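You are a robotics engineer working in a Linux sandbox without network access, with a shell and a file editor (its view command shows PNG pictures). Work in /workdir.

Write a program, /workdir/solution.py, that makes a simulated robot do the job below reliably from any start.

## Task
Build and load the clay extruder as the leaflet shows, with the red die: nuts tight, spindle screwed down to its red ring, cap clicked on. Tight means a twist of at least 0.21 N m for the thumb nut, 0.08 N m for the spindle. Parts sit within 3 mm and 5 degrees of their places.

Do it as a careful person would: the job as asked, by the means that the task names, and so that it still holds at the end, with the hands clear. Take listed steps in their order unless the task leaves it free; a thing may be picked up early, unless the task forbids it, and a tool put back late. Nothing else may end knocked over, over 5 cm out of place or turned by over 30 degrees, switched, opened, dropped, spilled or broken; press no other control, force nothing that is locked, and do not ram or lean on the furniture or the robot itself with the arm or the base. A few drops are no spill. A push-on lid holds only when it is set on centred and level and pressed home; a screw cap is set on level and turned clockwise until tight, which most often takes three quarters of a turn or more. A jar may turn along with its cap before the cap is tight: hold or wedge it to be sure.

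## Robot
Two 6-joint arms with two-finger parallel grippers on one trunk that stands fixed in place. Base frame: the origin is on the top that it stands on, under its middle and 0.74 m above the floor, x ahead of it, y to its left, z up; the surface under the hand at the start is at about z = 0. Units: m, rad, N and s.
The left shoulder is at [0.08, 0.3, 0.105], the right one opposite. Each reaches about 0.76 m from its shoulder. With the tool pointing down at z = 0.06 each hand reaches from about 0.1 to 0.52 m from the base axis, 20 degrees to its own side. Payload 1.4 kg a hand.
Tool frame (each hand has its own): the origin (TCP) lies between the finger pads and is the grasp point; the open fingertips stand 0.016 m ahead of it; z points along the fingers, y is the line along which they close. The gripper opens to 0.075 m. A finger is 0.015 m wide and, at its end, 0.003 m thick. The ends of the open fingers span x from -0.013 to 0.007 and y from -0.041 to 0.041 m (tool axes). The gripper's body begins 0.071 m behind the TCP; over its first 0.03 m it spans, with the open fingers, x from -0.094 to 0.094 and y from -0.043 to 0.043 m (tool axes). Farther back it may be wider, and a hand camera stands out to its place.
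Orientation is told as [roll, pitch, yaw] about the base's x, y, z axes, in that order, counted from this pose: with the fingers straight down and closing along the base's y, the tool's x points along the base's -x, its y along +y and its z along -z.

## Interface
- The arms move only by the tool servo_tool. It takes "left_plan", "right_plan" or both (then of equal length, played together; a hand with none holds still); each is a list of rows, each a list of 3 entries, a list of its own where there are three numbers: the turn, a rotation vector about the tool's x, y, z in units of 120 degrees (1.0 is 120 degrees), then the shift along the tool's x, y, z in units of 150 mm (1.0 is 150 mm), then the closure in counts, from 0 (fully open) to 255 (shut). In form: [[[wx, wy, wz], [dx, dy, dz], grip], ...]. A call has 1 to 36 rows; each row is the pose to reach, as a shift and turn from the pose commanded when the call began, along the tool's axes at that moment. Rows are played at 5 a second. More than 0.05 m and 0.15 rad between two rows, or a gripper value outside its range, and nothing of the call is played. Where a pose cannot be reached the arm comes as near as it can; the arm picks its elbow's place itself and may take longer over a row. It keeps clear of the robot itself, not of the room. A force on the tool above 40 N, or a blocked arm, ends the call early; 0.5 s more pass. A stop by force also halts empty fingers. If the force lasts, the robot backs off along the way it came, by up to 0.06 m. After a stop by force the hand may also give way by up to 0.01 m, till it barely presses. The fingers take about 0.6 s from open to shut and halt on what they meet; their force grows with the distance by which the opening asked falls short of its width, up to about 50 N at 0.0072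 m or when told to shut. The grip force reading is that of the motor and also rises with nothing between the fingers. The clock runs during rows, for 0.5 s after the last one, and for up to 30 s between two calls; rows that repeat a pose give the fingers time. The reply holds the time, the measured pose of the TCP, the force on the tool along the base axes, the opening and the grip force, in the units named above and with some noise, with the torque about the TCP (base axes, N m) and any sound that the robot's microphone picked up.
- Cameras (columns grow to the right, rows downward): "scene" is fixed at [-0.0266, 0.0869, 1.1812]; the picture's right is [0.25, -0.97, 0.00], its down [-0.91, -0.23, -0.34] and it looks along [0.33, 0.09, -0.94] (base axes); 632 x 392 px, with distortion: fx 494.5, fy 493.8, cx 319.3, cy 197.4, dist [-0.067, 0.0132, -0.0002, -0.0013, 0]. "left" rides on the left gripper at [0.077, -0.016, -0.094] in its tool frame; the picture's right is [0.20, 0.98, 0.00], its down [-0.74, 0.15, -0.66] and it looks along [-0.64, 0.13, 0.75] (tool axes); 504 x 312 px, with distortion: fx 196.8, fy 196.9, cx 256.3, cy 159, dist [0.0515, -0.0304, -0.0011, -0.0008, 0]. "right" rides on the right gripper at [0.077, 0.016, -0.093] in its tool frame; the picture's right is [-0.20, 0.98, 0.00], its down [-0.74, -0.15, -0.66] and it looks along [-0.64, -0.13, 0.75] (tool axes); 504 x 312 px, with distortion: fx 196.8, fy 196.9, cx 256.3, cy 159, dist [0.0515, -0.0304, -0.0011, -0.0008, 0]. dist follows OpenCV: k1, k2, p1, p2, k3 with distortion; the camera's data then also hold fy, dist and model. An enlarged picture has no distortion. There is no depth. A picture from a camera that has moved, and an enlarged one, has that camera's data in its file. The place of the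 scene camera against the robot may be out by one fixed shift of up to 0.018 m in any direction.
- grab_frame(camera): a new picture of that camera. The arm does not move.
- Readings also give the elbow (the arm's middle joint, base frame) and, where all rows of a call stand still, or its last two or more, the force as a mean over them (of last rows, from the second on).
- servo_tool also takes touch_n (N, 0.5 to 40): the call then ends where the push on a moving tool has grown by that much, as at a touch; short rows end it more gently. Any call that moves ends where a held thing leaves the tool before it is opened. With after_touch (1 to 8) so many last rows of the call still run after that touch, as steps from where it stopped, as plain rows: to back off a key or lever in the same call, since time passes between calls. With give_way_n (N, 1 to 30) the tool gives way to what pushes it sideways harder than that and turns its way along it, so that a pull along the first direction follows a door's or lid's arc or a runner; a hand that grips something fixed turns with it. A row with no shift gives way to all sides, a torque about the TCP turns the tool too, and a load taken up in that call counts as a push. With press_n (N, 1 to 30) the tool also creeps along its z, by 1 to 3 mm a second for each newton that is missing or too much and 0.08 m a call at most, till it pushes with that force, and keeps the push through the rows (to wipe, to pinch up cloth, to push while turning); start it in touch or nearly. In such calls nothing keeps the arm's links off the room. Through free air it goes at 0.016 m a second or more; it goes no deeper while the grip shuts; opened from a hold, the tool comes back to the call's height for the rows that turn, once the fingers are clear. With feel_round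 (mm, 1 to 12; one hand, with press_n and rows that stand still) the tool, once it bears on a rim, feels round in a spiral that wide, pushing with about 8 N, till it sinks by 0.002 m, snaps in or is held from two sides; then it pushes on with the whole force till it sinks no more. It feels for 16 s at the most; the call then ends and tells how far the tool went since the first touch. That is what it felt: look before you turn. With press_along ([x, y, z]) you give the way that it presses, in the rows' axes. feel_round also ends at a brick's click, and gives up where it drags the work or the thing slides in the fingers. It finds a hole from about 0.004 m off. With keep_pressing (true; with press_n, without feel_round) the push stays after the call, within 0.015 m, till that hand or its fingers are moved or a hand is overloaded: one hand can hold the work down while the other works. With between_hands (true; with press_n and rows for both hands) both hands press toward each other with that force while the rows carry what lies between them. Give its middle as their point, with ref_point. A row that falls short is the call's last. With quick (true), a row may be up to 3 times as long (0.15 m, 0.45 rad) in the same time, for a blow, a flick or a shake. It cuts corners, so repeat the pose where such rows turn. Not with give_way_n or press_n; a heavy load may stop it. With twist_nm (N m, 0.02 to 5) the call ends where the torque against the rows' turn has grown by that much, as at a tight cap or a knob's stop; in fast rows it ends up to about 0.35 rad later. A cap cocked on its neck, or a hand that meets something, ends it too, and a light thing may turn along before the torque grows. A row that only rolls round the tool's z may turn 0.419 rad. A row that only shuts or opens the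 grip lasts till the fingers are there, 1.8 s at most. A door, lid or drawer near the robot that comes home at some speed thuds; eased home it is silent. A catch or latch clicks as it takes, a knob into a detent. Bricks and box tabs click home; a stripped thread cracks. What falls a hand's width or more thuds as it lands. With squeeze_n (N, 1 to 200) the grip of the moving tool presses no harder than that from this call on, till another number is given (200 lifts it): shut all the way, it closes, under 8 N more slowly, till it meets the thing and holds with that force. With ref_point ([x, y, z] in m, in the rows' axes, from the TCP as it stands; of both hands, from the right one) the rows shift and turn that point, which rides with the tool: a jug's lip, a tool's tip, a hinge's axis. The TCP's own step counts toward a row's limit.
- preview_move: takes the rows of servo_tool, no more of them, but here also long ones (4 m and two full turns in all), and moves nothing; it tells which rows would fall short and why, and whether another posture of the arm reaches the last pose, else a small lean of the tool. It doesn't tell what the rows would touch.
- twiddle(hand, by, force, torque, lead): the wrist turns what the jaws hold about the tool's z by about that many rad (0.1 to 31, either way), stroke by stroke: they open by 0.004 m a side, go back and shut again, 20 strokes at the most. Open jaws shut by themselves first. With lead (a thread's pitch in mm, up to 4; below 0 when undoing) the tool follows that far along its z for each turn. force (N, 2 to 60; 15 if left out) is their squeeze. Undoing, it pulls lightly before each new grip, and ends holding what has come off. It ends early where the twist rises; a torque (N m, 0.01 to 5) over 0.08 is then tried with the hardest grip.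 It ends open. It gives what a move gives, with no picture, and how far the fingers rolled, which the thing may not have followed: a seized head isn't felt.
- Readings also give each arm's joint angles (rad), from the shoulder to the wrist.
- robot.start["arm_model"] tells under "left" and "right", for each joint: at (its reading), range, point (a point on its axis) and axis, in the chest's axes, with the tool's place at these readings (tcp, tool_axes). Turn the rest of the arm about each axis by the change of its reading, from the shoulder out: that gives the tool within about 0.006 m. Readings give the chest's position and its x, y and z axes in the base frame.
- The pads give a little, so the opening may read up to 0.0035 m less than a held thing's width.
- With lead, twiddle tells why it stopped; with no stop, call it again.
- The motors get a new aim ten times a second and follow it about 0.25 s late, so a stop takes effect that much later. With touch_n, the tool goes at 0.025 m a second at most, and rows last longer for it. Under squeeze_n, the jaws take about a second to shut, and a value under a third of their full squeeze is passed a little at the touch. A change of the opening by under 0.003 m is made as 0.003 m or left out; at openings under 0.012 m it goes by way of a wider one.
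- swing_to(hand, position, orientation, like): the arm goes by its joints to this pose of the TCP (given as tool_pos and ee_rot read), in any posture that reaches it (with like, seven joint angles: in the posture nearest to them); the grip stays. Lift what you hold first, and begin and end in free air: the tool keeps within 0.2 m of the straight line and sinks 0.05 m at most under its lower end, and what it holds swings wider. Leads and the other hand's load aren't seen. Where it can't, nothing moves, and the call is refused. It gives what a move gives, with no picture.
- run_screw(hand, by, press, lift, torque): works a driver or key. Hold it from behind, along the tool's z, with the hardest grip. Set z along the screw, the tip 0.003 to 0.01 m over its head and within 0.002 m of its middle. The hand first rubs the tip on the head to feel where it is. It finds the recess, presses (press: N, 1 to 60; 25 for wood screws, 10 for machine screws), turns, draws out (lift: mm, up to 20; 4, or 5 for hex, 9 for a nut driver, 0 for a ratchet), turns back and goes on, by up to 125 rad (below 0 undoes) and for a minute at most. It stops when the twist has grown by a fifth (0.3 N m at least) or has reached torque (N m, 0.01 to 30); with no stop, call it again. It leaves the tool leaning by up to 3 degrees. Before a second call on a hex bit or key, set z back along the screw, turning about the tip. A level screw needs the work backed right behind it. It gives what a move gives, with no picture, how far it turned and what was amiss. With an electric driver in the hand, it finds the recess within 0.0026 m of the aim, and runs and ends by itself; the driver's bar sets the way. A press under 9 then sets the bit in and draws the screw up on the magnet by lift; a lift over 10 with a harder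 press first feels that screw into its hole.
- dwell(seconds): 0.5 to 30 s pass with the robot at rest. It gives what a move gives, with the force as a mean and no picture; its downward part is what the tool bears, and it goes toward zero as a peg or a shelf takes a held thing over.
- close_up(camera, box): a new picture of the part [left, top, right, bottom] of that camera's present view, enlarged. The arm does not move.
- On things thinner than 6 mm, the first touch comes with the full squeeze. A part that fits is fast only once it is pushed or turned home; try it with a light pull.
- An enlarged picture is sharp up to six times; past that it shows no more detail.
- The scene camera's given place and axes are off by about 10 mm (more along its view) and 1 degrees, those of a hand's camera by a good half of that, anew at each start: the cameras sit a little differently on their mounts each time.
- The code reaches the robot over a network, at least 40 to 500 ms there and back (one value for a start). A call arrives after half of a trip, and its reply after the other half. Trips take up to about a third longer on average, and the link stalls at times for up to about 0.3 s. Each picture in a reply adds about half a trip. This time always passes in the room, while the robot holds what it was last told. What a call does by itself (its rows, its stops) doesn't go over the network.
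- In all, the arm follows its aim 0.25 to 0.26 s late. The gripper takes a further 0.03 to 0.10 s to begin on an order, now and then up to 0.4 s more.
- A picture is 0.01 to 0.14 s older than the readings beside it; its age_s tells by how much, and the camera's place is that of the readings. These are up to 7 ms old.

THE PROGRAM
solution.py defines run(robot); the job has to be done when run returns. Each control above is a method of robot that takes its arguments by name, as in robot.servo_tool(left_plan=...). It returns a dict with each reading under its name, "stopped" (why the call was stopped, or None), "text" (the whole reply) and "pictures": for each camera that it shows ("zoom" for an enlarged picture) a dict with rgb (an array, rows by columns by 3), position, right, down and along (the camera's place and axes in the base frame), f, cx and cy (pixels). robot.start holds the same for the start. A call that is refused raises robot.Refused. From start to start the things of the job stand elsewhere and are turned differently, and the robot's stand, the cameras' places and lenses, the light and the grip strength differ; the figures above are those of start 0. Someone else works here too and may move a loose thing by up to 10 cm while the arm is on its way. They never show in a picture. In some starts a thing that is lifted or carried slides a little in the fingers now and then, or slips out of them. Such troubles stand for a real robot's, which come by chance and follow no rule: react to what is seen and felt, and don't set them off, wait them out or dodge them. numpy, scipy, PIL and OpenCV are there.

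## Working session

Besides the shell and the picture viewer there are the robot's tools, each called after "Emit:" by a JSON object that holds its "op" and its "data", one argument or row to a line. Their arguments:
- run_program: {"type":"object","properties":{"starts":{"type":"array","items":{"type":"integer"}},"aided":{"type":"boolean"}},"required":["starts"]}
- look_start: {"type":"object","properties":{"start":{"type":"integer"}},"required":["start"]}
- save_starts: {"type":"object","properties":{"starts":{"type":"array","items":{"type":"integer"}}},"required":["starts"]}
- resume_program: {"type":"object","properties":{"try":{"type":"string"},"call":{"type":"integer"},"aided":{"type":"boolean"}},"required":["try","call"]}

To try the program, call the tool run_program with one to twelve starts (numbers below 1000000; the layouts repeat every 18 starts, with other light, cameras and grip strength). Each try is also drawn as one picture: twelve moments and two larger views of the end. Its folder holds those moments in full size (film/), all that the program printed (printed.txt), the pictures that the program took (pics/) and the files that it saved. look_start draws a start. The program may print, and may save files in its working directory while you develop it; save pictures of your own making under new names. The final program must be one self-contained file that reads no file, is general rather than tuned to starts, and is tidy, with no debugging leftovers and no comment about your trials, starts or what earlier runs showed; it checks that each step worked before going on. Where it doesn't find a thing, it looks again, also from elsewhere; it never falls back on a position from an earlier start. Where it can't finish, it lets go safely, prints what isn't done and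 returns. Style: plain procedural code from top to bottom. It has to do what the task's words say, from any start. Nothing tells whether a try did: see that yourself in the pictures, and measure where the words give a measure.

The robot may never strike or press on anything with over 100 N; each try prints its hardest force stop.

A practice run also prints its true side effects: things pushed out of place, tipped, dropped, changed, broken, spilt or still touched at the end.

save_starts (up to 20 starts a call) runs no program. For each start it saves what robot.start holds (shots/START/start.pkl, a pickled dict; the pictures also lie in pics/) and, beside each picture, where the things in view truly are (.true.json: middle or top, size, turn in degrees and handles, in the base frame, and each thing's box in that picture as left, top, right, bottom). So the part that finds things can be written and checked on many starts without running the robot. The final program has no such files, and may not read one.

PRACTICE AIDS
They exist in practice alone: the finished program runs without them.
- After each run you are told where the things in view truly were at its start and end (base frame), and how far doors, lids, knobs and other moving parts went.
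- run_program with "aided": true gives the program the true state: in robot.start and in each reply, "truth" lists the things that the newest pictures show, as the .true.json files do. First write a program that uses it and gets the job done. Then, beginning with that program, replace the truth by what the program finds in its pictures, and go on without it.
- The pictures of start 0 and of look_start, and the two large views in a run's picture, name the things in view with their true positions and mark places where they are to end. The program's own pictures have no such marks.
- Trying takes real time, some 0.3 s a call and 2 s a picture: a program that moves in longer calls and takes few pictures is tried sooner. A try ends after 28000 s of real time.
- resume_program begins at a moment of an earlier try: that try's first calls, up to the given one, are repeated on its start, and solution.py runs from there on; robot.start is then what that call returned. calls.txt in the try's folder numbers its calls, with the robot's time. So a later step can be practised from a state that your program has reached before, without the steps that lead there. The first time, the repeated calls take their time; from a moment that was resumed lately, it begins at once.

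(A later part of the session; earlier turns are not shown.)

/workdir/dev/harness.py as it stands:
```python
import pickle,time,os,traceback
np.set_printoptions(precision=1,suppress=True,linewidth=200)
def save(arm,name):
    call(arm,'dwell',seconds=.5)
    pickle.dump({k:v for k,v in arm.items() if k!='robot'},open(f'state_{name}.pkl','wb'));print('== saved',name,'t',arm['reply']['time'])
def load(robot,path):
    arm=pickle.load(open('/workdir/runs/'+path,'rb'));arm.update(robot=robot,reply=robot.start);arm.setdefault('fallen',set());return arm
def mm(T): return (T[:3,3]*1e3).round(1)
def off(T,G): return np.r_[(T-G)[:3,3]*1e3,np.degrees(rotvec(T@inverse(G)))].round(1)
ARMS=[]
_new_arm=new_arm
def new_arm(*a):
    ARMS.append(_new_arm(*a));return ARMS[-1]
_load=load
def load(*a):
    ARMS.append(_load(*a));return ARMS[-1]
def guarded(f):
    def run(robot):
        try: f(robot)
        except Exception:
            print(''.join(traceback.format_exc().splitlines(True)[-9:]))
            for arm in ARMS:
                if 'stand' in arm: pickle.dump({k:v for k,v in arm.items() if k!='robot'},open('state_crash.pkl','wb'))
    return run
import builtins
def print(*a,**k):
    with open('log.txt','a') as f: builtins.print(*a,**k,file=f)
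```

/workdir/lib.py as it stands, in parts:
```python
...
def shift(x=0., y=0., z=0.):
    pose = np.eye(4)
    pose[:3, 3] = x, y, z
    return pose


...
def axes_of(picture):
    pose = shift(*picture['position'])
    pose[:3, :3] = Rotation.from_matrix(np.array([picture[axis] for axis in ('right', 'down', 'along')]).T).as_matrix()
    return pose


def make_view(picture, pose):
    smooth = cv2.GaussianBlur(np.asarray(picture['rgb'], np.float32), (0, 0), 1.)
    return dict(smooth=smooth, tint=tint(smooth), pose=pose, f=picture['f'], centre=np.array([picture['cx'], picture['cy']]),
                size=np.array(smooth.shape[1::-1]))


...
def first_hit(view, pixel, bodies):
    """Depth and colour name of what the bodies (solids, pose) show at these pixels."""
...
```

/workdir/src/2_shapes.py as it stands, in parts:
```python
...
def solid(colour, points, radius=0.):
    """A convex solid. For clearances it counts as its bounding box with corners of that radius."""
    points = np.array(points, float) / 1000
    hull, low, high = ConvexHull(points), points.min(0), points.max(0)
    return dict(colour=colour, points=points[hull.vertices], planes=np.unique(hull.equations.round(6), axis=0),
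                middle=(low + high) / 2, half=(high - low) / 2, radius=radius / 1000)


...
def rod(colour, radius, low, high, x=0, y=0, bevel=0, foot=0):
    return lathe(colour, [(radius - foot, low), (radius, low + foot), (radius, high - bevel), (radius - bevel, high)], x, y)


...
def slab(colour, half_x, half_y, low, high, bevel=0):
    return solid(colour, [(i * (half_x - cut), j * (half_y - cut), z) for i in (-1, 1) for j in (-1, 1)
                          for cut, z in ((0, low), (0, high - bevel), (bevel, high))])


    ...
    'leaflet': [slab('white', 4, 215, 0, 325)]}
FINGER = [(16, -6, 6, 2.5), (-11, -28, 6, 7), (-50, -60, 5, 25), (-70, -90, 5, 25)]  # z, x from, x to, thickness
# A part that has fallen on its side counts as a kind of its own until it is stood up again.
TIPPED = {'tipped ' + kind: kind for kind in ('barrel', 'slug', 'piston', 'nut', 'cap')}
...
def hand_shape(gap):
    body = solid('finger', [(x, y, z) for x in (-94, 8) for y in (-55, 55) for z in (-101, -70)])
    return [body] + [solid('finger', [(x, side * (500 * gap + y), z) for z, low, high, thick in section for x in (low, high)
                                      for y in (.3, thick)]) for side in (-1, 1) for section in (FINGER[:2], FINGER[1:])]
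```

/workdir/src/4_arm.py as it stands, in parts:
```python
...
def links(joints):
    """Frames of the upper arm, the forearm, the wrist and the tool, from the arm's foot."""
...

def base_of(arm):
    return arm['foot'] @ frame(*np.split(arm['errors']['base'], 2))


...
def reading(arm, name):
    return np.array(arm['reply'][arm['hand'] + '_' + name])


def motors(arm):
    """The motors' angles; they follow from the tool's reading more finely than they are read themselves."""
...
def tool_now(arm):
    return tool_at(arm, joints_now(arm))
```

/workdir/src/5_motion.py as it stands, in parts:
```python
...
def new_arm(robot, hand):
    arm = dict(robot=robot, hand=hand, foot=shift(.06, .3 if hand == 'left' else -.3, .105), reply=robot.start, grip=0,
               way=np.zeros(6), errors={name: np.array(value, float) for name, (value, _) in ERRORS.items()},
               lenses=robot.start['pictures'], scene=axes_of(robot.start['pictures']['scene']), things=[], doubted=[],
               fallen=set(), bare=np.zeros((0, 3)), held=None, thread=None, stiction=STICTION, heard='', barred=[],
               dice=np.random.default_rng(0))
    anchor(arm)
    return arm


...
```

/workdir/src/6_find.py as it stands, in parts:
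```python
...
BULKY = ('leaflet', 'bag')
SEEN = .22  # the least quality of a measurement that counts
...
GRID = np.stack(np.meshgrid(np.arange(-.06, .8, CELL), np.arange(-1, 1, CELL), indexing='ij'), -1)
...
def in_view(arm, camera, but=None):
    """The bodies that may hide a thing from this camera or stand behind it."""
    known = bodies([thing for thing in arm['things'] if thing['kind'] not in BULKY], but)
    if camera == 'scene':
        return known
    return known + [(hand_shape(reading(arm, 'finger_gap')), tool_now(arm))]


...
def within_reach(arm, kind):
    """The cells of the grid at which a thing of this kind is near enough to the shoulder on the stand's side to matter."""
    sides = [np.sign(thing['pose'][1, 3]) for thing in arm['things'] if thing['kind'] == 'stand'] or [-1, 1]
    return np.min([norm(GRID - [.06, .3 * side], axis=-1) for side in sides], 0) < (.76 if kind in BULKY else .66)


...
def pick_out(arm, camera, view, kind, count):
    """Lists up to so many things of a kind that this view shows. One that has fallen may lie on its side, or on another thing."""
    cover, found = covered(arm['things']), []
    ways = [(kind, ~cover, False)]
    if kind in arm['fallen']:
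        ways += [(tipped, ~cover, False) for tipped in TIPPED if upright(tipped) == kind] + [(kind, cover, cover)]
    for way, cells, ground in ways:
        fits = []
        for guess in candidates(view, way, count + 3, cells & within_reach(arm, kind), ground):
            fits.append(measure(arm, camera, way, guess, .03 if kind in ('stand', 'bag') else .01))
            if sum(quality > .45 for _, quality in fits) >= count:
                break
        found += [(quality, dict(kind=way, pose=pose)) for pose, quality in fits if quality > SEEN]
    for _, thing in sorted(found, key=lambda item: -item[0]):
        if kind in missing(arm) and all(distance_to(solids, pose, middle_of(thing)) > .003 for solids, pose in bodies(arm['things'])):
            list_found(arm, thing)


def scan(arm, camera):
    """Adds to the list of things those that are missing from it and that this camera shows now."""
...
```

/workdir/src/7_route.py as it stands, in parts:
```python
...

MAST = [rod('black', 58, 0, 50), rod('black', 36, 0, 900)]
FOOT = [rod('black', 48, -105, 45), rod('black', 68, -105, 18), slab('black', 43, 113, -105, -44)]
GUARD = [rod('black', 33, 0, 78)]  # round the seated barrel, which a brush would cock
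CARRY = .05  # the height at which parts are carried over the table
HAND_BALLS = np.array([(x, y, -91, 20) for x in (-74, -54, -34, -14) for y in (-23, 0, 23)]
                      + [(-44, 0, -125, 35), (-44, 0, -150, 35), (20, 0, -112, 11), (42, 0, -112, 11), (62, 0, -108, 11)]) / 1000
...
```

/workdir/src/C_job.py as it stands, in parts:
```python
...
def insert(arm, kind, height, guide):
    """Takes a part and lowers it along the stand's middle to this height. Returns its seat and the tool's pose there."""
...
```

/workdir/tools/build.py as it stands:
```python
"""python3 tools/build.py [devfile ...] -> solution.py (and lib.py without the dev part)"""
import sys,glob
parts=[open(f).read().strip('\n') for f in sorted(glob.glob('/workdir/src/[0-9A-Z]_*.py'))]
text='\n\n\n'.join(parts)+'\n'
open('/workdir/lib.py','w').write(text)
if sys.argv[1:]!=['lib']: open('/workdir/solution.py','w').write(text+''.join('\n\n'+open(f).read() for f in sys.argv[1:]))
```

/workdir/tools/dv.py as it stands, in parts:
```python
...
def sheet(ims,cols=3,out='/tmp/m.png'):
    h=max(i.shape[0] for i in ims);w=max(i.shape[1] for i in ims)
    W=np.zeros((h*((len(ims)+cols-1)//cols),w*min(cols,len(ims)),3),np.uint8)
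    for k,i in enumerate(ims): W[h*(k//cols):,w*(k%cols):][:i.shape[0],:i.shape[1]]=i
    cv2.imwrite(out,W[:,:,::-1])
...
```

```bash
cd /workdir && cat src/A_handle.py src/B_screw.py
```

```text
# ---------------------------------------------------------------- taking a part from the table

def loose(arm, kind=None):
    return [thing for thing in arm['things'] if not thing.get('seated') and thing['kind'] not in ('stand', 'leaflet')
            and kind in (None, upright(thing['kind']))]


def seated(arm, kind):
    return [thing for thing in arm['things'] if thing.get('seated') and thing['kind'] == kind]


def list_seated(arm, kind, seat):
    arm['things'].append(dict(kind=kind, pose=seat, seated=True))
    return arm['things'][-1]


def is_listed(arm, thing):
    return any(other is thing for other in arm['things'])


def forget(arm, thing):
    arm['things'] = [other for other in arm['things'] if other is not thing]


def doubt_place(arm, thing):
    if is_listed(arm, thing):
        forget(arm, thing)
        arm['doubted'].append(thing)


def point_camera(arm, point, near, far):
    """Points the open hand at a point from this range of distances, with nothing in the camera's way. Returns whether it could."""
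    way, lean, roll, back = arm['dice'].uniform([-np.pi, 0, -np.pi, near], [np.pi, 1.05, np.pi, far], (6000, 4)).T
    tools = shift(*point) @ spin(2, way) @ spin(1, -lean) @ spin(2, roll) @ DOWNWARD
    tools[:, :3, 3] -= back[:, None] * tools[:, :3, 2]
    tools = tools[leeway(arm, joints_for(arm, tools)) > .08][:500]
    if not len(tools):
        return False
    joints, sights = joints_for(arm, tools), (tools @ mount_of(arm))[:, :3, 3] - point
    lines = point + np.linspace(.15, 1, 12)[:, None, None] * sights
    beside = np.min([distance_to(solids, pose, lines) for solids, pose in in_the_way(arm) + [(MAST, np.eye(4))]], 0)
    slant = np.arccos(sights[:, 2] / norm(sights, axis=1))
    cost = abs(joints[:, 4:]).sum(1) + 5 * norm(sights, axis=1) + 5 * np.maximum(slant - .8, 0) + 30 * np.maximum(.04 - beside, 0).sum(0)
    room = clearance(arm, joints, tool_balls(arm, .075), in_the_way(arm), floor=.07)
    best = np.argmax(np.minimum(room, .035) - .003 * cost - (room < .012))
    if room[best] >= .012:
        travel(arm, joints[best])
        set_gap(arm, .075)
    return room[best] >= .012


def overlook(arm, point):
    """Looks at a place on the table from well above everything, and checks what lies round it."""
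    if point_camera(arm, np.r_[point[:2], .03], .11, .2):
        for thing in loose(arm):
            if norm((middle_of(thing) - point)[:2]) < .16:
                check(arm, thing, .012)
        scan(arm, arm['hand'])


def check(arm, thing, doubt, give=0.):
    """Measures a loose thing anew, and doubts it if it is plainly not there. Returns whether its place can be relied on."""
    pose, quality = measure(arm, arm['hand'], thing['kind'], thing['pose'], doubt, thing, give)
    if quality > SEEN:
        thing['pose'] = pose
    elif thing.get('faint') and not quality < SEEN / 5:
        return True
    elif quality <= SEEN:
        doubt_place(arm, thing)
    return quality > SEEN


def search(arm, kind, count=1):
    """A loose part of this kind, once so many are listed: found by the scene camera, else by the hand camera."""
    def lacking():
        return len(loose(arm, kind)) < count

    if lacking():
        scan(arm, arm['hand'])
    for swing in (1.9, 0):
        if lacking():
            travel(arm, parked(arm, swing))
            scan(arm, 'scene')
    for reach, angles in ((.36, (0, .6, -.6, 1.2, -1.2)), (.17, (-1, 0, 1)), (.55, (.9, .45, 0, -.45, -.9))):
        for angle in angles:
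            if lacking():
                overlook(arm, apply(arm['foot'] @ spin(2, angle), [reach, 0, 0]) + arm['dice'].uniform(-.04, .04, 3))
    if lacking():
        arm['fallen'].add(kind)
        raise Setback(f'the {kind} is not to be found')
    return loose(arm, kind)[0]


def is_holding(arm):
    """Whether the fingers' gap suits the held part; the handle's knobs and the faces of the spindle's collar are narrower."""
    kind, by_faces = arm['held']['kind'], abs(arm['held']['pose'][1, 2]) > .7
    return -.006 - .008 * (kind == 'handle') < reading(arm, 'finger_gap') - GRIPS[kind][0] / 1000 + .014 * by_faces < .003


def measure_held(arm):
    """Measures how the part sits between the fingers."""
    held, tool = arm['held'], tool_now(arm)
    if not is_holding(arm):
        raise Setback(f'the {held["kind"]} is no longer between the fingers')
    shape, guess = SHAPES[held['kind']], tool @ held['pose']
    view = look(arm, arm['hand'], apply(guess, corners(shape)), .008)
    axes = np.kron(np.eye(2), tool[:3, :3])
    spread = axes @ np.diag(np.square([.003, .001, .003, .015, .04 if held['kind'] in LYING else .08, .015])) @ axes.T
    others, pivot, fits = in_view(arm, arm['hand']), apply(tool, [0, 0, .011]), []
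    for swung in (0, -.15, .15, -.3, .3):
        found = fit(view, shape, nudged(guess, np.r_[0, 0, 0, swung * tool[:3, 1]], pivot), spread, others, .006, pivot)
        fits.append(fit(dict(view, lenient=.6), shape, found['pose'], spread, others, pivot=pivot))
        if fits[-1]['score'] > .75:
            break
    found = max(fits, key=lambda found: found['score'] + .08 * (found is fits[0]))
    if found['score'] > .6:
        held['pose'] = inverse(tool) @ found['pose']
    return found


def grasp(arm, thing, grip):
    """Goes over a thing, looks again and takes it with the tool at this pose on it. Returns False if it is not where it was."""
    kind, expected = thing['kind'], thing['pose']
    set_gap(arm, open_gap(kind))
    travel(arm, joints_for(arm, expected @ grip @ shift(z=-hover_back(kind))))
    if not check(arm, thing, .008, .003):
        doubt_place(arm, thing)
        return False
    if kind not in TABLE_YAWS:
        thing['pose'] = thing['pose'] @ spin(2, heading(inverse(thing['pose']) @ expected))
    if norm((thing['pose'] - expected)[:3, 3]) > .008 or norm(rotvec(inverse(expected) @ thing['pose'])) > .2:
        return False
    goal = thing['pose'] @ grip
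    glide(arm, goal @ shift(z=-hover_back(kind) + .02))
    settle(arm, goal @ shift(z=-hover_back(kind) + .02), .002)
    glide(arm, goal)
    settle(arm, goal, .001, 5)
    set_gap(arm, 0, squeeze_n=GRIPS[kind][3])
    arm['held'] = dict(kind=kind, pose=inverse(tool_now(arm)) @ thing['pose'])
    if not is_holding(arm):
        arm['barred'] = arm['barred'][-2:] + [joints_now(arm)]
        let_go(arm, open_gap(kind), hover_back(kind))
        doubt_place(arm, thing)
        return False
    forget(arm, thing)
    glide(arm, shift(z=.025) @ tool_now(arm))
    measure_held(arm)
    return True


def let_go(arm, gap, back):
    """Opens the fingers and draws them back along the tool's axis."""
    arm['held'] = None
    set_gap(arm, gap)
    glide(arm, tool_now(arm) @ shift(z=-back))


def lay_down(arm, goal):
    """Lays the held part on the table, with the tool at this pose."""
    kind = arm['held']['kind']
    goal = shift(z=-apply(goal @ arm['held']['pose'], corners(SHAPES[kind]))[:, 2].min()) @ goal
    travel(arm, joints_for(arm, shift(z=.025) @ goal))
    glide(arm, shift(z=.004) @ goal)
    glide(arm, shift(z=-.001) @ goal)
    laid, lying = dict(kind=upright(kind), pose=tool_now(arm) @ arm['held']['pose']), LYING.get(upright(kind), np.eye(4))
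    yaw = np.arctan2(*laid['pose'][1::-1, 2]) if laid['kind'] in LYING else heading(laid['pose'])
    laid['pose'] = shift(*middle_of(laid)[:2]) @ spin(2, yaw) @ lying
    let_go(arm, open_gap(kind), hover_back(kind))
    arm['things'].insert(0, laid)
    check(arm, laid, .008)


def put_aside(arm):
    """Lays the held part on a free spot of the table."""
    kind, spots = arm['held']['kind'], free_spots(arm, arm['held']['kind'])
    tools = np.vstack([spots @ spin(2, yaw) @ inverse(arm['held']['pose']) for yaw in BOTH_WAYS])
    lay_down(arm, tools[pick_ease(arm, kind, tools, in_the_way(arm)).argmax()])


def take(arm, kind, seat):
    """Takes a part of this kind so that it can go to the seat. Returns the yaw that it is to have there."""
    for _ in range(8):
        thing = search(arm, kind)
        overlook(arm, middle_of(thing))
        if not is_listed(arm, thing):
            continue
        choice = thing['kind'] not in TIPPED and choose_grip(arm, thing, seat)
        if choice:
            lean, yaw, seat_yaw = choice
            if grasp(arm, thing, grip_pose(kind, yaw, lean)):
                arm['held']['pose'] = arm['held']['pose'] @ spin(2, yaw)
                return seat_yaw
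        else:
            thing, grip, spot = choose_move(arm, thing, seat)
            if grasp(arm, thing, grip):
                lay_down(arm, spot @ grip)
    raise Setback(f'the {kind} could not be taken')


# ---------------------------------------------------------------- setting a part in its place

# Where a part is tried round its measured place: along the camera's line of sight, where the measure is weakest, and across it.
NUDGES = sorted(((along, across) for along in np.arange(-3, 4) * .0015 for across in np.arange(-2, 3) * .0012),
                key=lambda nudge: np.hypot(nudge[0] / 2.2, nudge[1]))[:19]


def seen_shift(arm, guide, point):
    """By how much the hand camera sees a seated thing away from its listed place, at this point."""
    shape = SHAPES[guide['kind']]
    view = look(arm, arm['hand'], [point], .085 if guide['kind'] in ('stand', 'crosshead') else .045) or look(arm, arm['hand'])
    others = in_view(arm, arm['hand'], guide)
    if arm['held']:
        others.append((SHAPES[arm['held']['kind']], tool_now(arm) @ arm['held']['pose']))
    found = fit(view, shape, guide['pose'], [.002, .002, .001, .003, .003, .005], others, search=.004, pivot=point)
    return np.clip(found['change'][:3], -.002, .002) if found['score'] > .5 else np.zeros(3), found


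def bring(arm, seat, guide):
    """Carries the held part over its seat and measures it, and the guide if any. Returns the tool's pose that seats it."""
    kind = arm['held']['kind']
    travel(arm, joints_for(arm, leaned(arm, shift(z=FREE[kind][1]) @ seat @ inverse(arm['held']['pose']))))
    measure_held(arm)
    plumb(arm, seat @ inverse(arm['held']['pose']), FREE[kind][1], FREE[kind][0] + .004)
    measure_held(arm)
    correction = seen_shift(arm, guide, seat[:3, 3])[0] if guide else np.zeros(3)
    return shift(*correction) @ seat @ inverse(arm['held']['pose'])


def lower(arm, goal):
    """Lowers the held part from where it is free to the goal; where it catches, it is lifted and tried beside."""
    kind, foot = arm['held']['kind'], arm['held']['pose'][:3, 3]
    free, sight = FREE[kind][0], apply(goal, foot) - (goal @ mount_of(arm))[:3, 3]

    def height_now():
        return apply(tool_now(arm), foot)[2] - apply(goal, foot)[2]

    def sinks(x, y, height, extra=0.):
        glide(arm, leaned(arm, shift(x, y, height - extra) @ goal, foot), .004)
        return height_now() < max(height + .003, .001 if kind in THREADS else .002)

    for along, across in NUDGES:
        x, y = spin(2, np.arctan2(sight[1], sight[0]))[:2, :2] @ [along + .0012 * (kind in THREADS), across]
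        above = leaned(arm, shift(x, y, free) @ goal, foot)
        glide(arm, above)
        settle(arm, above)
        if kind in THREADS and height_now() < free / 2:
            return  # the thread has caught it
        if all(sinks(x, y, height) or sinks(x, y, height, .002) for height in np.linspace(free, -.002, int(free / .009) + 2)[1:]):
            return
    raise Setback(f'the {kind} does not go in')


def leave(arm):
    """Lets go of the held part where it is and lifts the fingers clear of it."""
    kind, arm['held'] = arm['held']['kind'], None
    clear = height_of(kind) - GRIPS[kind][2] / 1000 + .008
    set_gap(arm, reading(arm, 'finger_gap') + .006)
    rise(arm, clear)
    if FREE[kind][1] > clear + .03:
        set_gap(arm, .03)
        rise(arm, FREE[kind][1] - clear)


def inspect(arm, thing, seat):
    """Measures a listed part that should be at this seat. Returns its pose and the share of its outline that fits."""
    kind, shape, others = thing['kind'], SHAPES[thing['kind']], in_view(arm, arm['hand'], thing)
    view = look(arm, arm['hand'], apply(seat, corners(shape)), .02) or look(arm, arm['hand'])
    spread = [.001, .001, .006, .05, .05, .03 if kind in SYMMETRY else .001]
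    fits = [fit(view, shape, shift(z=z) @ seat, spread, others) for z in (0, .006, .012, -.006)]
    fits = [fit(dict(view, lenient=.6), shape, found['pose'], spread, others) for found in fits]
    return max(fits, key=lambda found: found['score'])
# ---------------------------------------------------------------- screwing

# pitch (m), how far the part goes down its thread (m), the twist that ends a stroke (N m), squeeze (N)
THREADS = dict(nut=(.00125, .007, .35, 60), spindle=(.00175, .011, .27, 50))
TIGHT = dict(nut=.5, spindle=.35)  # the twist that the job asks, with room for the joints' friction (N m)


def stroke_yaws(arm, axis, grip):
    """The widest clear run of yaws through which the hand can turn the held part on this axis, clockwise."""
    yaws = np.radians(np.arange(120, -121, -4))
    tools = axis @ spin(2, yaws) @ grip
    gap, depth = GRIPS[arm['held']['kind']][0] / 1000 + .012, THREADS[arm['held']['kind']][1]
    clear = ease(arm, np.stack([shift(z=z) @ tools for z in (.01, -.001 - depth)], 1), gap, in_the_way(arm)) > 0
    run = max(np.split(np.arange(len(yaws)), np.flatnonzero(~clear)), key=len)
    if len(run) < 12:
        raise Setback('there is no room to turn the hand')
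    return yaws[run[clear[run]]]


def start_thread(arm, kind, seat, guide):
    """Takes a part, sets it on its thread above this seat and lists it there."""
    depth = THREADS[kind][1]
    axis = shift(*seat[:3, 3] + [0, 0, depth + .001])
    take(arm, kind, axis)
    yaws = stroke_yaws(arm, axis, inverse(arm['held']['pose']))
    goal = bring(arm, axis @ spin(2, yaws[0]), guide)
    lower(arm, goal)
    axis[2, 3] = (goal @ arm['held']['pose'])[2, 3] - .001
    arm['thread'] = list_seated(arm, kind, axis)
    arm['thread'].update(end=axis[2, 3] - depth, yaws=yaws, grip=inverse(arm['held']['pose']))


def stroke(arm, thread):
    """Turns the held part down its thread. Returns the angle turned and why the stroke ended early, if it did."""
    (pitch, _, twist, _), yaws = THREADS[thread['kind']], thread['yaws']
    tools = np.array([shift(z=pitch * (yaw - yaws[0]) / 2 / np.pi) @ thread['pose'] @ spin(2, yaw) for yaw in yaws]) @ thread['grip']
    stopped = follow(arm, aims_for(arm, tools), push=1, twist_nm=twist)
    turned = yaws[0] - heading(tool_now(arm) @ inverse(thread['grip']))
    thread['pose'][2, 3] = max(thread['pose'][2, 3] - pitch * turned / 2 / np.pi, thread['end'])
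    return turned, stopped


def regrip(arm, thread):
    """Opens the fingers, brings the hand to where its strokes begin, from round or above the thread, and grips again."""
    kind, axis, grip, first = thread['kind'], thread['pose'], thread['grip'], thread['yaws'][0]
    start, gap = axis @ spin(2, first) @ grip, GRIPS[kind][0] / 1000 + .012
    if arm['held']:
        arm['held'] = None
        set_gap(arm, gap)
        follow(arm, aims_for(arm, axis @ spin(2, np.linspace(heading(tool_now(arm) @ inverse(grip)), first, 16)) @ grip))
    else:
        set_gap(arm, gap)
        travel(arm, joints_for(arm, leaned(arm, shift(z=hover_back(kind)) @ start)))
        plumb(arm, start, hover_back(kind), 0)
    settle(arm, start, .0015)
    set_gap(arm, 0, squeeze_n=THREADS[kind][3])
    arm['held'] = dict(kind=kind, pose=inverse(grip))
    if not is_holding(arm):
        forget(arm, thread)
        arm['thread'] = None
        raise Setback(f'the {kind} is not on its thread')


def is_tight(arm, thread):
    """Turns the held part slowly through a stroke and feels whether the twist rises well above what the job asks."""
    for aim in aims_for(arm, thread['pose'] @ spin(2, thread['yaws'][1::2]) @ thread['grip']):
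        stopped = play(arm, [aim] * 3)
        if reading(arm, 'torque')[2] > TIGHT[thread['kind']]:
            return True
        if stopped:
            break
    return False


def screw_down(arm, thread):
    """Turns a part past the end of its thread by count, and on until it is felt to be tight."""
    turns, stops = (thread['pose'][2, 3] - thread['end']) / THREADS[thread['kind']][0], 0
    if not arm['held']:
        regrip(arm, thread)
    while turns > -4:
        turned, stopped = stroke(arm, thread)
        turns, stops = turns - max(turned, .2) / 2 / np.pi, stops + 1 if stopped else 0
        regrip(arm, thread)
        if turns < -1 or stops > 3:
            if is_tight(arm, thread):
                return
            regrip(arm, thread)
    raise Setback(f'the {thread["kind"]} does not get tight')
```

```bash
cd /workdir && cat src/C_job.py; python3 -c "
import pickle
s=pickle.load(open('runs/051_start47/state_02.pkl','rb'));print(s['reply']['time'])"; sed -n 85,93p runs/051_start47/calls.txt | cut -c1-120
```

```text
# ---------------------------------------------------------------- the job

def get_ready(robot):
    """Swings both arms out of the scene camera's way, finds the things and returns the arm nearest to the stand."""
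    arms = [new_arm(robot, hand) for hand in ('left', 'right')]
    survey = dict(arms[0])
    for arm in arms:
        rise(arm, .18)
    for swing in (1.9, 1.2, 0):
        for arm in arms:
            follow(arm, divide(motors(arm), parked(arm, swing)))
        scan(survey, 'scene')
        if not set(missing(survey)) - {'bag', 'block', 'green die', 'yellow die'}:
            break
    stands = [thing for thing in survey['things'] if thing['kind'] == 'stand']
    if not stands:
        raise Setback('the stand is not to be seen')
    stands[0]['pose'] = shift(*stands[0]['pose'][:3, 3]) @ spin(2, wrapped(heading(stands[0]['pose']), np.pi))
    arms.sort(key=lambda arm: norm(arm['foot'][:2, 3] - stands[0]['pose'][:2, 3]))
    follow(arms[1], divide(motors(arms[1]), parked(arms[1])))
    arms[0].update(things=survey['things'], bare=survey['bare'], stand=stands[0])
    return arms[0]


def take_stock(arm):
    """Finds the parts that the scene camera has missed, while the stand is still bare."""
    for kind in FREE:
        search(arm, kind, COUNTS[kind])


def confirm(arm, thing, seat, tolerance=.005):
    """Checks by sight that a listed part is at its seat, if need be from a second place.

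    The arm's sag is least known in its reach ahead, so the whole stand is moved part of the way to where the part is seen.
    """
    kind = thing['kind']
    for again in (False, True):
        if again:
            point_camera(arm, apply(seat, [0, 0, height_of(kind)]), .06, .13)
        found = inspect(arm, thing, seat)
        above = found['pose'][2, 3] - seat[2, 3]
        if found['score'] > .65 and -.006 < above < tolerance and found['pose'][2, 2] > np.cos(.09):
            thing['pose'], ahead = seat, np.clip(found['pose'][0, 3] - seat[0, 3], -.004, .004)
            for other in arm['things']:
                if other.get('seated') or other is arm['stand']:
                    other['pose'] = shift(.35 * ahead) @ other['pose']
            return
    if thing is not arm['thread']:
        forget(arm, thing)
    elif found['score'] > .65:
        thing['pose'][2, 3] = thing['end'] + above
    raise Setback(f'the {kind} is not seen at its seat')


def insert(arm, kind, height, guide):
    """Takes a part and lowers it along the stand's middle to this height. Returns its seat and the tool's pose there."""
    seat = stand_of(arm) @ shift(z=height)
    seat = seat @ spin(2, take(arm, kind, seat))
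    goal = bring(arm, seat, guide)
    lower(arm, goal)
    return seat, goal


def seat_die(arm):
    seat, _ = insert(arm, 'die', .052, arm['stand'])
    leave(arm)
    confirm(arm, list_seated(arm, 'die', seat), seat)


def seat_barrel(arm):
    seat, _ = insert(arm, 'barrel', .062, arm['stand'])
    leave(arm)
    confirm(arm, list_seated(arm, 'barrel', seat), seat)


def bore_lightness(arm):
    """How light the barrel's mouth looks against its rim."""
    rings = [apply(stand_of(arm), [(r * np.cos(a), r * np.sin(a), .147) for a in ALL_ROUND]) for r in (.019, .026)]
    view = look(arm, arm['hand'], rings[1], .01) or look(arm, arm['hand'])
    bore, rim = np.median(sample(view['smooth'], pixels(view, np.array(rings))).mean(-1), 1)
    return bore / rim


def load_slug(arm):
    insert(arm, 'slug', .134, arm['stand'])
    leave(arm)
    if bore_lightness(arm) > .8:
        raise Setback('the slug has not gone down the barrel')
    list_seated(arm, 'slug', stand_of(arm) @ shift(z=.068 + .03 * len(seated(arm, 'slug'))))


def seat_piston(arm):
    seat, _ = insert(arm, 'piston', .128, arm['stand'])
    leave(arm)
    if bore_lightness(arm) < .8:
        raise Setback('the piston is not level with the mouth of the barrel')
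    list_seated(arm, 'piston', seat)


def seat_crosshead(arm):
    """The wrist cannot hold it level that high, so it is started on the studs with a lean and slides down when let go."""
    stand = stand_of(arm)
    yaw = take(arm, 'crosshead', stand @ shift(z=.19) @ spin(1, -.22) @ spin(2, np.pi / 2))
    held = arm['held']['pose']
    tool = leaned(arm, stand @ shift(z=.199) @ spin(2, np.pi / 2 + yaw) @ inverse(held), held[:3, 3])
    lower(arm, bring(arm, shift(z=-FREE['crosshead'][0]) @ tool @ held, arm['stand']))
    leave(arm)
    seat = stand @ shift(z=.167) @ spin(2, np.pi / 2)
    confirm(arm, list_seated(arm, 'crosshead', seat), seat, .008)


def screw_in(arm, kind, seat):
    """Screws a part of this kind down to the seat; one that is already on its thread is gripped again there."""
    if not arm['thread']:
        start_thread(arm, kind, seat, seated(arm, 'crosshead')[0] if kind == 'spindle' else None)
    screw_down(arm, arm['thread'])


def fasten_nut(arm):
    first = all(nut is arm['thread'] for nut in seated(arm, 'nut'))
    seat = stand_of(arm) @ shift(0, POST if first else -POST, .181)
    screw_in(arm, 'nut', seat)
    leave(arm)
    confirm(arm, arm['thread'], seat, .003)
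    arm['thread'] = None


def ring_height(arm):
    """How far above the crosshead the spindle's red ring ends."""
    crosshead = seated(arm, 'crosshead')[0]
    top = apply(crosshead['pose'], [0, 0, .014])
    top = top + seen_shift(arm, crosshead, top)[0]
    view = look(arm, arm['hand'], [top], .025) or look(arm, arm['hand'])
    facing, heights = (view['pose'][:3, 3] - top) * [1, 1, 0], np.arange(-.004, .022, .00025)
    tints = sample(view['tint'], pixels(view, top + .006 * facing / norm(facing) + heights[:, None] * [0, 0, 1])[None])[0]
    return heights[tints[:, 0] > TINTS['red'][0] / 2].max(initial=-np.inf)


def fasten_spindle(arm):
    seat = stand_of(arm) @ shift(z=.1655)
    screw_in(arm, 'spindle', seat)
    ring = ring_height(arm)
    if not -.002 < ring < .0068:
        arm['thread']['pose'][2, 3] = arm['thread']['end'] + max(ring - .0025, 0)
        raise Setback('the red ring of the spindle is not at the crosshead')
    leave(arm)
    arm['thread'] = None


def seat_handle(arm):
    seat, _ = insert(arm, 'handle', .2385, seated(arm, 'crosshead')[0])
    leave(arm)
    confirm(arm, list_seated(arm, 'handle', seat), seat)


def square_handle(arm):
    """Turns the handle in line with the crosshead: the open fingertips push its wings until both touch."""
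    handle, square = seated(arm, 'handle')[0], stand_of(arm) @ shift(z=.2385) @ spin(2, np.pi / 2)
    fingertips = spin(1, -.63) @ DOWNWARD @ shift(.006, 0, -.016)
    back, near, touch = [stand_of(arm) @ shift(x, 0, .2435) @ fingertips for x in (-.06, -.02, -.0045)]
    travel(arm, joints_for(arm, back))
    set_gap(arm, .055)
    settle(arm, back, .0015)
    glide(arm, near, .004)
    glide(arm, touch, .002)
    settle(arm, touch, tries=2)
    glide(arm, near)
    glide(arm, shift(z=.02) @ back)
    found, handle['pose'] = inspect(arm, handle, square), square
    if found['score'] < .5 or abs(wrapped(heading(found['pose']) - heading(square), np.pi)) > .07:
        raise Setback('the handle is not in line with the crosshead')


def click_cap(arm):
    seat, goal = insert(arm, 'cap', .258, seated(arm, 'crosshead')[0])
    arm['heard'] = ''
    for push in (8, 13, 18, 24, 30, 34):
        follow(arm, aims_for(arm, [goal]), push=push)
        if 'snap' in arm['heard'] or 'click' in arm['heard']:
            break
    else:
        follow(arm, aims_for(arm, [goal]), push=-5)
        if tool_now(arm)[2, 3] > goal[2, 3] + .005:
            raise Setback('the cap does not click on')
    glide(arm, goal)
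    leave(arm)
    confirm(arm, list_seated(arm, 'cap', seat), shift(z=-.001) @ seat)


def recover(arm):
    """Frees the hand after a setback, and looks where a part that it has lost may have fallen."""
    held = arm['held']
    if held and arm['thread']:
        leave(arm)
    elif held and is_holding(arm):
        if norm((tool_now(arm) - stand_of(arm))[:2, 3]) < .08:
            rise(arm, FREE[held['kind']][1])
        put_aside(arm)
    elif held:
        arm['held'] = None
        arm['fallen'].add(upright(held['kind']))
        call(arm, 'dwell', seconds=2)
        overlook(arm, tool_now(arm)[:3, 3])


def attempt(arm, step, tries=6):
    """Carries out a step, again after each setback. Returns whether it worked."""
    arm['barred'] = []
    for number in range(tries):
        try:
            if number:
                recover(arm)
            step(arm)
            return True
        except Setback as setback:
            print(f'Setback: {setback}.')
    return False


STEPS = (('the red die', seat_die), ('the barrel', seat_barrel), ('the first slug', load_slug), ('the second slug', load_slug),
         ('the piston', seat_piston), ('the crosshead', seat_crosshead), ('the first nut', fasten_nut),
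         ('the second nut', fasten_nut), ('the spindle', fasten_spindle), ('the handle', seat_handle),
         ('the turn of the handle', square_handle), ('the cap', click_cap))


def stand_back(arm):
    recover(arm)
    travel(arm, parked(arm, 1.2))


def open_hand(arm):
    set_gap(arm, .075)


def run(robot):
    try:
        arm = get_ready(robot)
    except Setback as setback:
        print(f'Nothing is done: {setback}.')
        return
    undone = [name for name, _ in STEPS]
    if attempt(arm, calibrate):
        attempt(arm, take_stock, 1)
        for name, step in STEPS:
            if attempt(arm, step):
                undone.remove(name)
            elif step is not square_handle:
                break
    if not attempt(arm, stand_back, 2):
        attempt(arm, open_hand, 1)
    print('Not done: ' + ', '.join(undone) + '.' if undone else 'The extruder is built and loaded.')
128.4
85 123.2 s dwell
86 123.4 s close_up
87 123.8 s close_up
88 127.2 s servo_tool
89 128.4 s dwell
90 128.5 s close_up
91 129.1 s close_up
92 134.3 s servo_tool
93 135.6 s servo_tool
```

```bash
cd /workdir && python3 tools/build.py dev/harness.py dev/log.py dev/t2.py && tail -5 solution.py
```

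```text
    for kind in ('barrel','cap','nut','slug','piston'):
        try:
            tip_over(arm,kind);right_it(arm,kind)
        except Setback as s: print('SETBACK',s);set_gap(arm,.075);arm['held']=None
run=guarded(run)
```

Emit:
{"op": "resume_program", "data": {
  "try": "051_start47",
  "call": 89,
  "aided": true
}}

```text
start 47: the program ran to its end; ended at 480 s after 192 calls; force stops 0; side effects: none; picture: runs/054_start47/film.png
truly, at the start (base frame, m): strap die middle [0.397, 0.634, 0.008], turned 106.0 degrees; extruder barrel middle [0.451, 0.451, 0.043], turned 35.0 degrees; clay slug middle [0.358, 0.188, 0.015], turned -84.0 degrees; clay slug middle [0.144, 0.447, 0.015], turned -115.0 degrees; piston middle [0.446, 0.344, 0.018], turned 48.0 degrees; crosshead middle [0.525, 0.215, 0.007], turned -164.0 degrees; wing handle middle [0.268, 0.262, 0.009], turned -116.0 degrees; thumb nut middle [0.338, 0.125, 0.008], turned -62.0 degrees; thumb nut middle [0.239, 0.126, 0.008], turned -156.0 degrees; spindle middle [0.09, 0.077, 0.012], turned 126.0 degrees; lock cap middle [0.415, 0.169, 0.009], turned -12.0 degrees; long ware board middle [0.48, -0.2, 0.006], turned -88.0 degrees; spindle block middle [0.425, 0.1, 0.017], turned -90.0 degrees; star die middle [0.255, 0.43, 0.008], turned -70.0 degrees; leaflet middle [0.634, 0.529, 0.133], turned -97.0 degrees; coil die middle [0.265, 0.61, 0.008], turned -70.0 degrees
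truly, at the end (base frame, m): strap die middle [0.397, 0.634, 0.008], turned 106.0 degrees; extruder barrel middle [0.265, 0.392, 0.028], turned 119.0 degrees; clay slug middle [0.359, 0.188, 0.015], turned -84.0 degrees; clay slug middle [0.279, -0.068, 0.021], turned 30.0 degrees; piston middle [0.199, 0.553, 0.018], turned 159.0 degrees; crosshead middle [0.525, 0.215, 0.007], turned -164.0 degrees; wing handle middle [0.268, 0.262, 0.009], turned -116.0 degrees; thumb nut middle [0.338, 0.125, 0.008], turned -62.0 degrees; thumb nut middle [0.239, 0.126, 0.008], turned -156.0 degrees; spindle middle [0.09, 0.077, 0.012], turned 126.0 degrees; lock cap middle [0.13, 0.36, 0.012], turned -13.0 degrees; star die middle [0.243, 0.437, 0.008], turned -72.0 degrees; coil die middle [0.265, 0.61, 0.008], turned -70.0 degrees; bagged clay middle [0.45, 0.85, 0.043], turned -94.0 degrees; leaflet middle [0.634, 0.529, 0.133], turned -97.0 degrees
```

```bash
cd /workdir && cut -c1-230 runs/054_start47/log.txt
```

```text
  not seen piston kept
tip barrel 0.010365780586865665
  not seen barrel kept
TIPPED barrel [262.6  34.1  28.5] -150.0 [([0.361, 0.426, 0.043], 27.0, 0)]
  not seen spindle kept
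  fallen 222 scene barrel  0.37 [362. 431.  43.] tilt 0 [([0.361, 0.426, 0.043], 27.0, 0)]
  fallen 222 scene tipped barrel  0.41 [ 50. 243.  28.] tilt 90 [([0.361, 0.426, 0.043], 27.0, 0)]
  fallen 222 scene tipped barrel  0.14 [  52. -244.   28.] tilt 90 [([0.361, 0.426, 0.043], 27.0, 0)]
  fallen 222 scene tipped barrel  0.15 [-9. 16. 28.] tilt 90 [([0.361, 0.426, 0.043], 27.0, 0)]
  fallen 222 scene tipped barrel  0.17 [ 62. 226.  28.] tilt 90 [([0.361, 0.426, 0.043], 27.0, 0)]
  detour tipped barrel room -1.6 lean 138 [440.4 515.   85.2]
SETBACK the arm was stopped on its way (out of reach)
tip cap 0.00014502015851405512
  not seen cap FORGOTTEN
SETBACK the arm was stopped on its way (out of reach)
  STOP stopped in row 1 (left hand): the arm was blocked (arm near the robot' 295.6
SETBACK the arm was stopped on its way (stopped in row 1 (left hand): the arm was blocked (arm near the robot's body); the commanded pose is now the measured one)
tip slug 0.010740338196236463
TIPPED slug [274.  -79.9  21. ] 119.99999999999999 [([0.359, 0.188, 0.015], -84.0, 0), ([0.279, -0.068, 0.021], 30.0, 90)]
  fallen 352 left slug  0.36 [288. -68.  15.] tilt 0 [([0.359, 0.188, 0.015], -84.0, 0), ([0.279, -0.068, 0.021], 30.0, 90)]
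  fallen 352 left tipped slug  0.17 [286. -64.  21.] tilt 90 [([0.359, 0.188, 0.015], -84.0, 0), ([0.279, -0.068, 0.021], 30.0, 90)]
no tipped slug
tip piston 0.004699345893343584
  not seen piston FORGOTTEN
TIPPED piston [180.  162.   22.6] 90.0 [([0.18, 0.175, 0.023], 180.0, 90)]
  fallen 414 left slug listed 0.59 [364. 192.  15.] tilt 0 [([0.359, 0.188, 0.015], -84.0, 0), ([0.279, -0.068, 0.021], 30.0, 90)]
  not seen tipped barrel kept
  fallen 414 left tipped piston  0.37 [185. 177.  23.] tilt 90 [([0.18, 0.175, 0.023], 180.0, 90)]
  fallen 414 left tipped piston  0.15 [319. 426.  23.] tilt 90 [([0.18, 0.175, 0.023], 180.0, 90)]
  not seen tipped barrel kept
  fallen 432 left tipped piston listed 0.40 [184. 178.  23.] tilt 90 [([0.18, 0.175, 0.023], 180.0, 90)]
  detour tipped piston room 10.1 lean 46 [200.  552.5   0. ]
  fallen 447 left tipped piston listed 0.47 [183. 178.  20.] tilt 90 [([0.18, 0.175, 0.023], 180.0, 90)]
  held 463 tipped piston gap 21.1 fit 0.80/132 [-0.6  0.7 12.2] lean 46.0 side -0.9 
  grasp 432 tipped piston True lean 46 [182.7 159.6  19.9] at 4 yaw -0  gap 21.1
  fallen 480 left piston listed 0.34 [203. 558.  18.] tilt 0 [([0.199, 0.553, 0.018], 159.0, 0)]
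  laid [197.9 548.7  31.2]
no tipped piston
```

View /workdir/runs/054_start47/film.png

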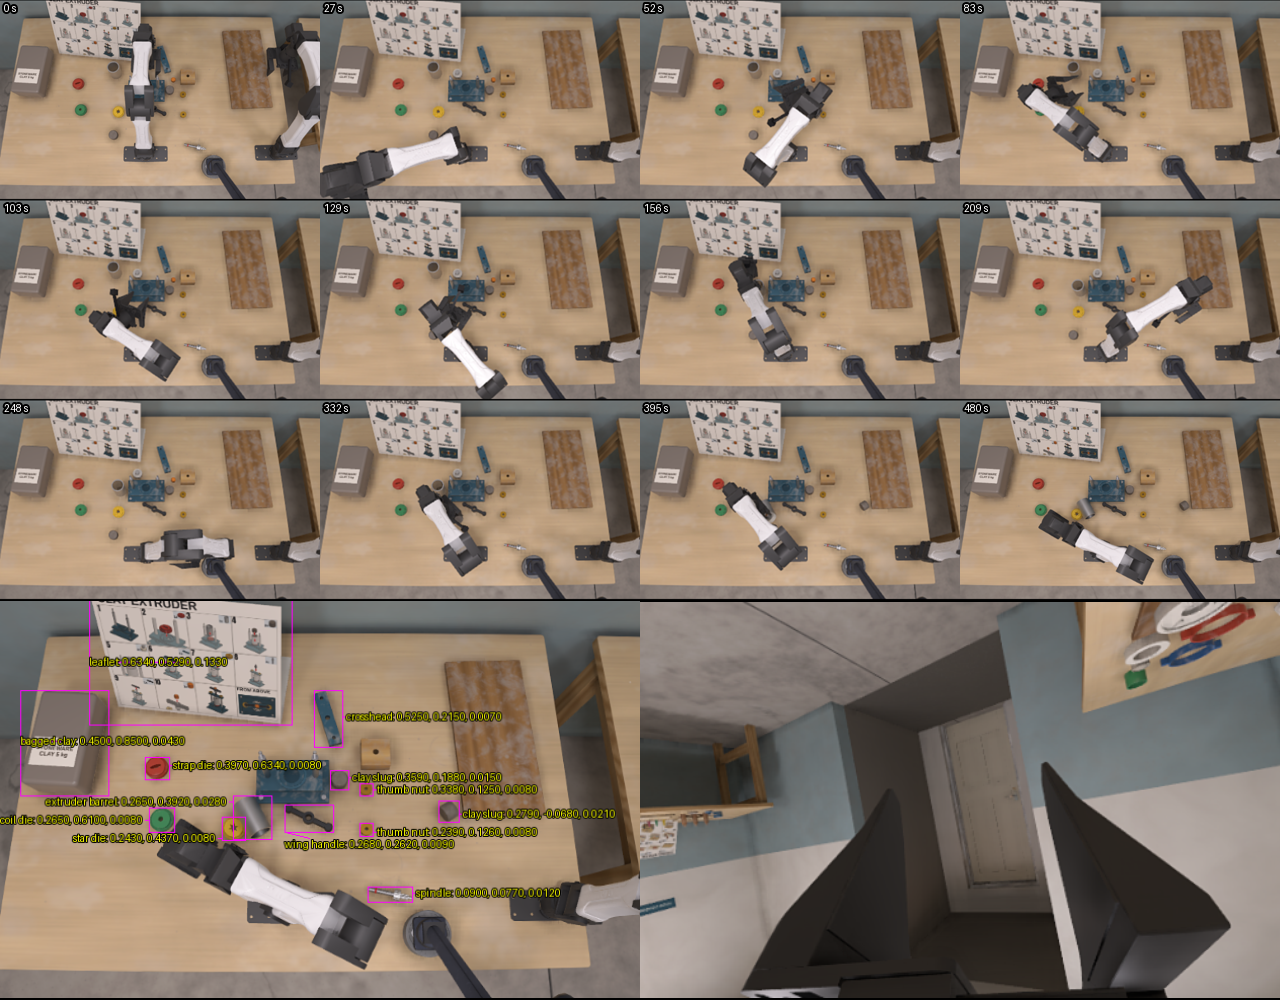

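```bash
cd /workdir && cat tools/dv.py && python3 - <<'E'
import sys; sys.path.insert(0,'tools'); from sub import sub
sub('src/7_route.py','''MAST = [rod('black', 58, 0, 50), rod('black', 36, 0, 900)]
FOOT = [rod('black', 48, -105, 45), rod('black', 68, -105, 18), slab('black', 43, 113, -105, -44)]
GUARD''','GUARD')
sub('src/2_shapes.py','''FINGER = [''','''MAST = [rod('black', 58, 0, 50), rod('black', 36, 0, 900)]
FOOT = [rod('black', 48, -105, 45), rod('black', 68, -105, 18), slab('black', 43, 113, -105, -44)]
LINKS = ([rod('black', 30, -20, 290)], [solid('black', [(x, y, z) for x in (-20, 270) for y in (-28, 28) for z in (30, 90)])],
         [rod('black', 36, -140, 25)])  # upper arm, forearm and wrist
FINGER = [''')
sub('src/4_arm.py','''def base_of(arm):''','''def foot_of(hand):
    return shift(.06, .3 if hand == 'left' else -.3, .105)


def base_of(arm):''')
sub('src/5_motion.py',"foot=shift(.06, .3 if hand == 'left' else -.3, .105), reply","foot=foot_of(hand), reply")
sub('src/6_find.py','''    if camera == 'scene':
        return known
    return known + [(hand_shape(reading(arm, 'finger_gap')), tool_now(arm))]
''','''    if camera != 'scene':
        return known + [(FOOT, arm['foot']), (hand_shape(reading(arm, 'finger_gap')), tool_now(arm))]
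    for side in [dict(arm, hand=hand, foot=foot_of(hand)) for hand in ('left', 'right')]:
        shapes = FOOT, *LINKS, hand_shape(reading(side, 'finger_gap'))
        known += zip(shapes, side['foot'] @ np.array([np.eye(4), *links(motors(side))]))
    return known
''')
sub('src/6_find.py',"found += [(quality, dict(kind=way, pose=pose)) for pose, quality in fits if quality > SEEN]",
 "found += [(quality - .1 * (way in TIPPED), dict(kind=way, pose=pose)) for pose, quality in fits if quality > SEEN]")
sub('src/C_job.py','''        scan(survey, 'scene')
''','''        survey['reply'] = arms[1]['reply']
        scan(survey, 'scene')
''')
E
python3 tools/build.py lib; ls runs/051_start47 runs/051_start47/pics | head -40
```

```text
import sys,json,glob,pickle,time;sys.path.insert(0,'/workdir')
from lib import *
np.set_printoptions(precision=2,suppress=True,linewidth=190)
def draw(view,fits,scale=2,text=''):
    im=cv2.resize(view['smooth'].astype(np.uint8),None,fx=scale,fy=scale,interpolation=cv2.INTER_CUBIC)
    for f in fits:
        if 'points' not in f: continue
        for p,g in zip(pixels(view,apply(f['pose'],f['points'])),f['good']):
            cv2.circle(im,tuple(int(round((x+.5)*scale-.5)) for x in p),1,(0,255,0) if g else (255,0,255),-1)
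    cv2.putText(im,text+' '+' '.join('%.2f/%d'%(f['score'],f['count']) for f in fits),(4,16),cv2.FONT_HERSHEY_SIMPLEX,.5,(255,255,0),1)
    return im
def sheet(ims,cols=3,out='/tmp/m.png'):
    h=max(i.shape[0] for i in ims);w=max(i.shape[1] for i in ims)
    W=np.zeros((h*((len(ims)+cols-1)//cols),w*min(cols,len(ims)),3),np.uint8)
    for k,i in enumerate(ims): W[h*(k//cols):,w*(k%cols):][:i.shape[0],:i.shape[1]]=i
    cv2.imwrite(out,W[:,:,::-1])
def loadpic(f):
    p=json.load(open(f[:-4]+'.json'));p['rgb']=cv2.imread(f)[:,:,::-1];return p
NAME={'strap die':'die','extruder barrel':'barrel','clay slug':'slug','piston':'piston','crosshead':'crosshead','wing handle':'handle','thumb nut':'nut','spindle':'spindle','lock cap':'cap','coil die':'green die','star die':'yellow die','spindle block':'block','bagged clay':'bag'}
def truth(s):
    T={}
    for f in glob.glob(f'/workdir/shots/{s%18}/pics/*.true.json'):
        for t in json.load(open(f))['things']: T[(t['name'],tuple(t['centre']))]=t
    T=list(T.values());y=[t for t in T if t['name']=='spindle block'][0]['centre'][1]+.2
    out=[('stand',shift(.36,y))]
    for t in T:
        k=NAME.get(t['name'],t['name']);a=np.radians(t['yaw'])+(np.pi/2 if k in('spindle','die') else 0)
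        out.append((k,shift(*t['centre'][:2])@spin(2,a)@LYING.get(k,np.eye(4))))
    return out
def state(p): return pickle.load(open('/workdir/runs/'+p,'rb'))
def off(T,G): return np.r_[(T-G)[:3,3]*1e3,np.degrees(rotvec(T@inverse(G)))].round(1)
runs/051_start47:
calls.txt
checks.txt
film
film.png
fit_000_check_die_00.png
fit_001_die.png
fit_002_die.png
fit_003_die.png
fit_004_die.png
fit_005_guide.png
fit_006_in_die.png
fit_007_check_barre_24.png
fit_008_barrel.png
fit_009_barrel.png
fit_010_barrel.png
fit_011_guide.png
fit_012_in_barrel.png
fit_013_check_slug_29.png
fit_014_slug.png
fit_015_slug.png
fit_016_slug.png
fit_017_guide.png
fit_018_slug.png
fit_019_slug.png
fit_020_slug.png
fit_021_guide.png
fit_022_piston.png
fit_023_piston.png
fit_024_piston.png
fit_025_guide.png
fit_026_crosshead.png
fit_027_crosshead.png
fit_028_crosshead.png
fit_029_guide.png
fit_030_in_crosshead.png
fit_031_nut.png
fit_032_nut.png
fit_033_nut.png
fit_034_in_nut.png
```

```bash
cd /workdir && python3 - <<'E'
import sys; sys.path.insert(0,'tools'); from sub import sub
sub('src/6_find.py',"return known + [(FOOT, arm['foot']), (hand_shape","return known + [(hand_shape")
sub('src/6_find.py',"shapes = FOOT, *LINKS, hand_shape","shapes = *LINKS, hand_shape")
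sub('src/2_shapes.py','''LINKS = ([rod('black', 30, -20, 290)], [solid('black', [(x, y, z) for x in (-20, 270) for y in (-28, 28) for z in (30, 90)])],
         [rod('black', 36, -140, 25)])  # upper arm, forearm and wrist''','''LINKS = ([rod('black', 42, -105, 30)], [rod('black', 30, -20, 290)],  # foot, upper arm, forearm and wrist
         [solid('black', [(x, y, z) for x in (-20, 270) for y in (-28, 28) for z in (30, 90)])], [rod('black', 36, -140, 25)])''')
sub('src/6_find.py','''    return np.min([norm(GRID - [.06, .3 * side], axis=-1) for side in sides], 0) < (.76 if kind in BULKY else .66)''',
'''    reach = np.min([norm(GRID - [.06, .3 * side], axis=-1) for side in sides], 0)
    return (reach > .05) & (reach < (.76 if kind in BULKY else .66))''')
E
python3 tools/build.py lib; cat > /tmp/a.py <<'E'
import sys;sys.path.insert(0,'/workdir/tools')
from dv import *
ims=[]
for s in (0,3):
    st=pickle.load(open(f'/workdir/shots/{s}/start.pkl','rb'))
    arm=dict(reply=st,things=[],hand='left')
    pic=st['pictures']['scene'];v=make_view(pic,axes_of(pic))
    B=in_view(arm,'scene')
    g=np.stack(np.meshgrid(np.arange(0,632,3),np.arange(0,392,3)),-1).reshape(-1,2)
    d,c=first_hit(v,g,B);im=np.array(pic['rgb']).copy()
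    for p in g[np.isfinite(d)]: im[p[1],p[0]]=(255,0,255)
    ims.append(im)
sheet(ims,2)
E
python3 /tmp/a.py
```

```text
(no output)
```

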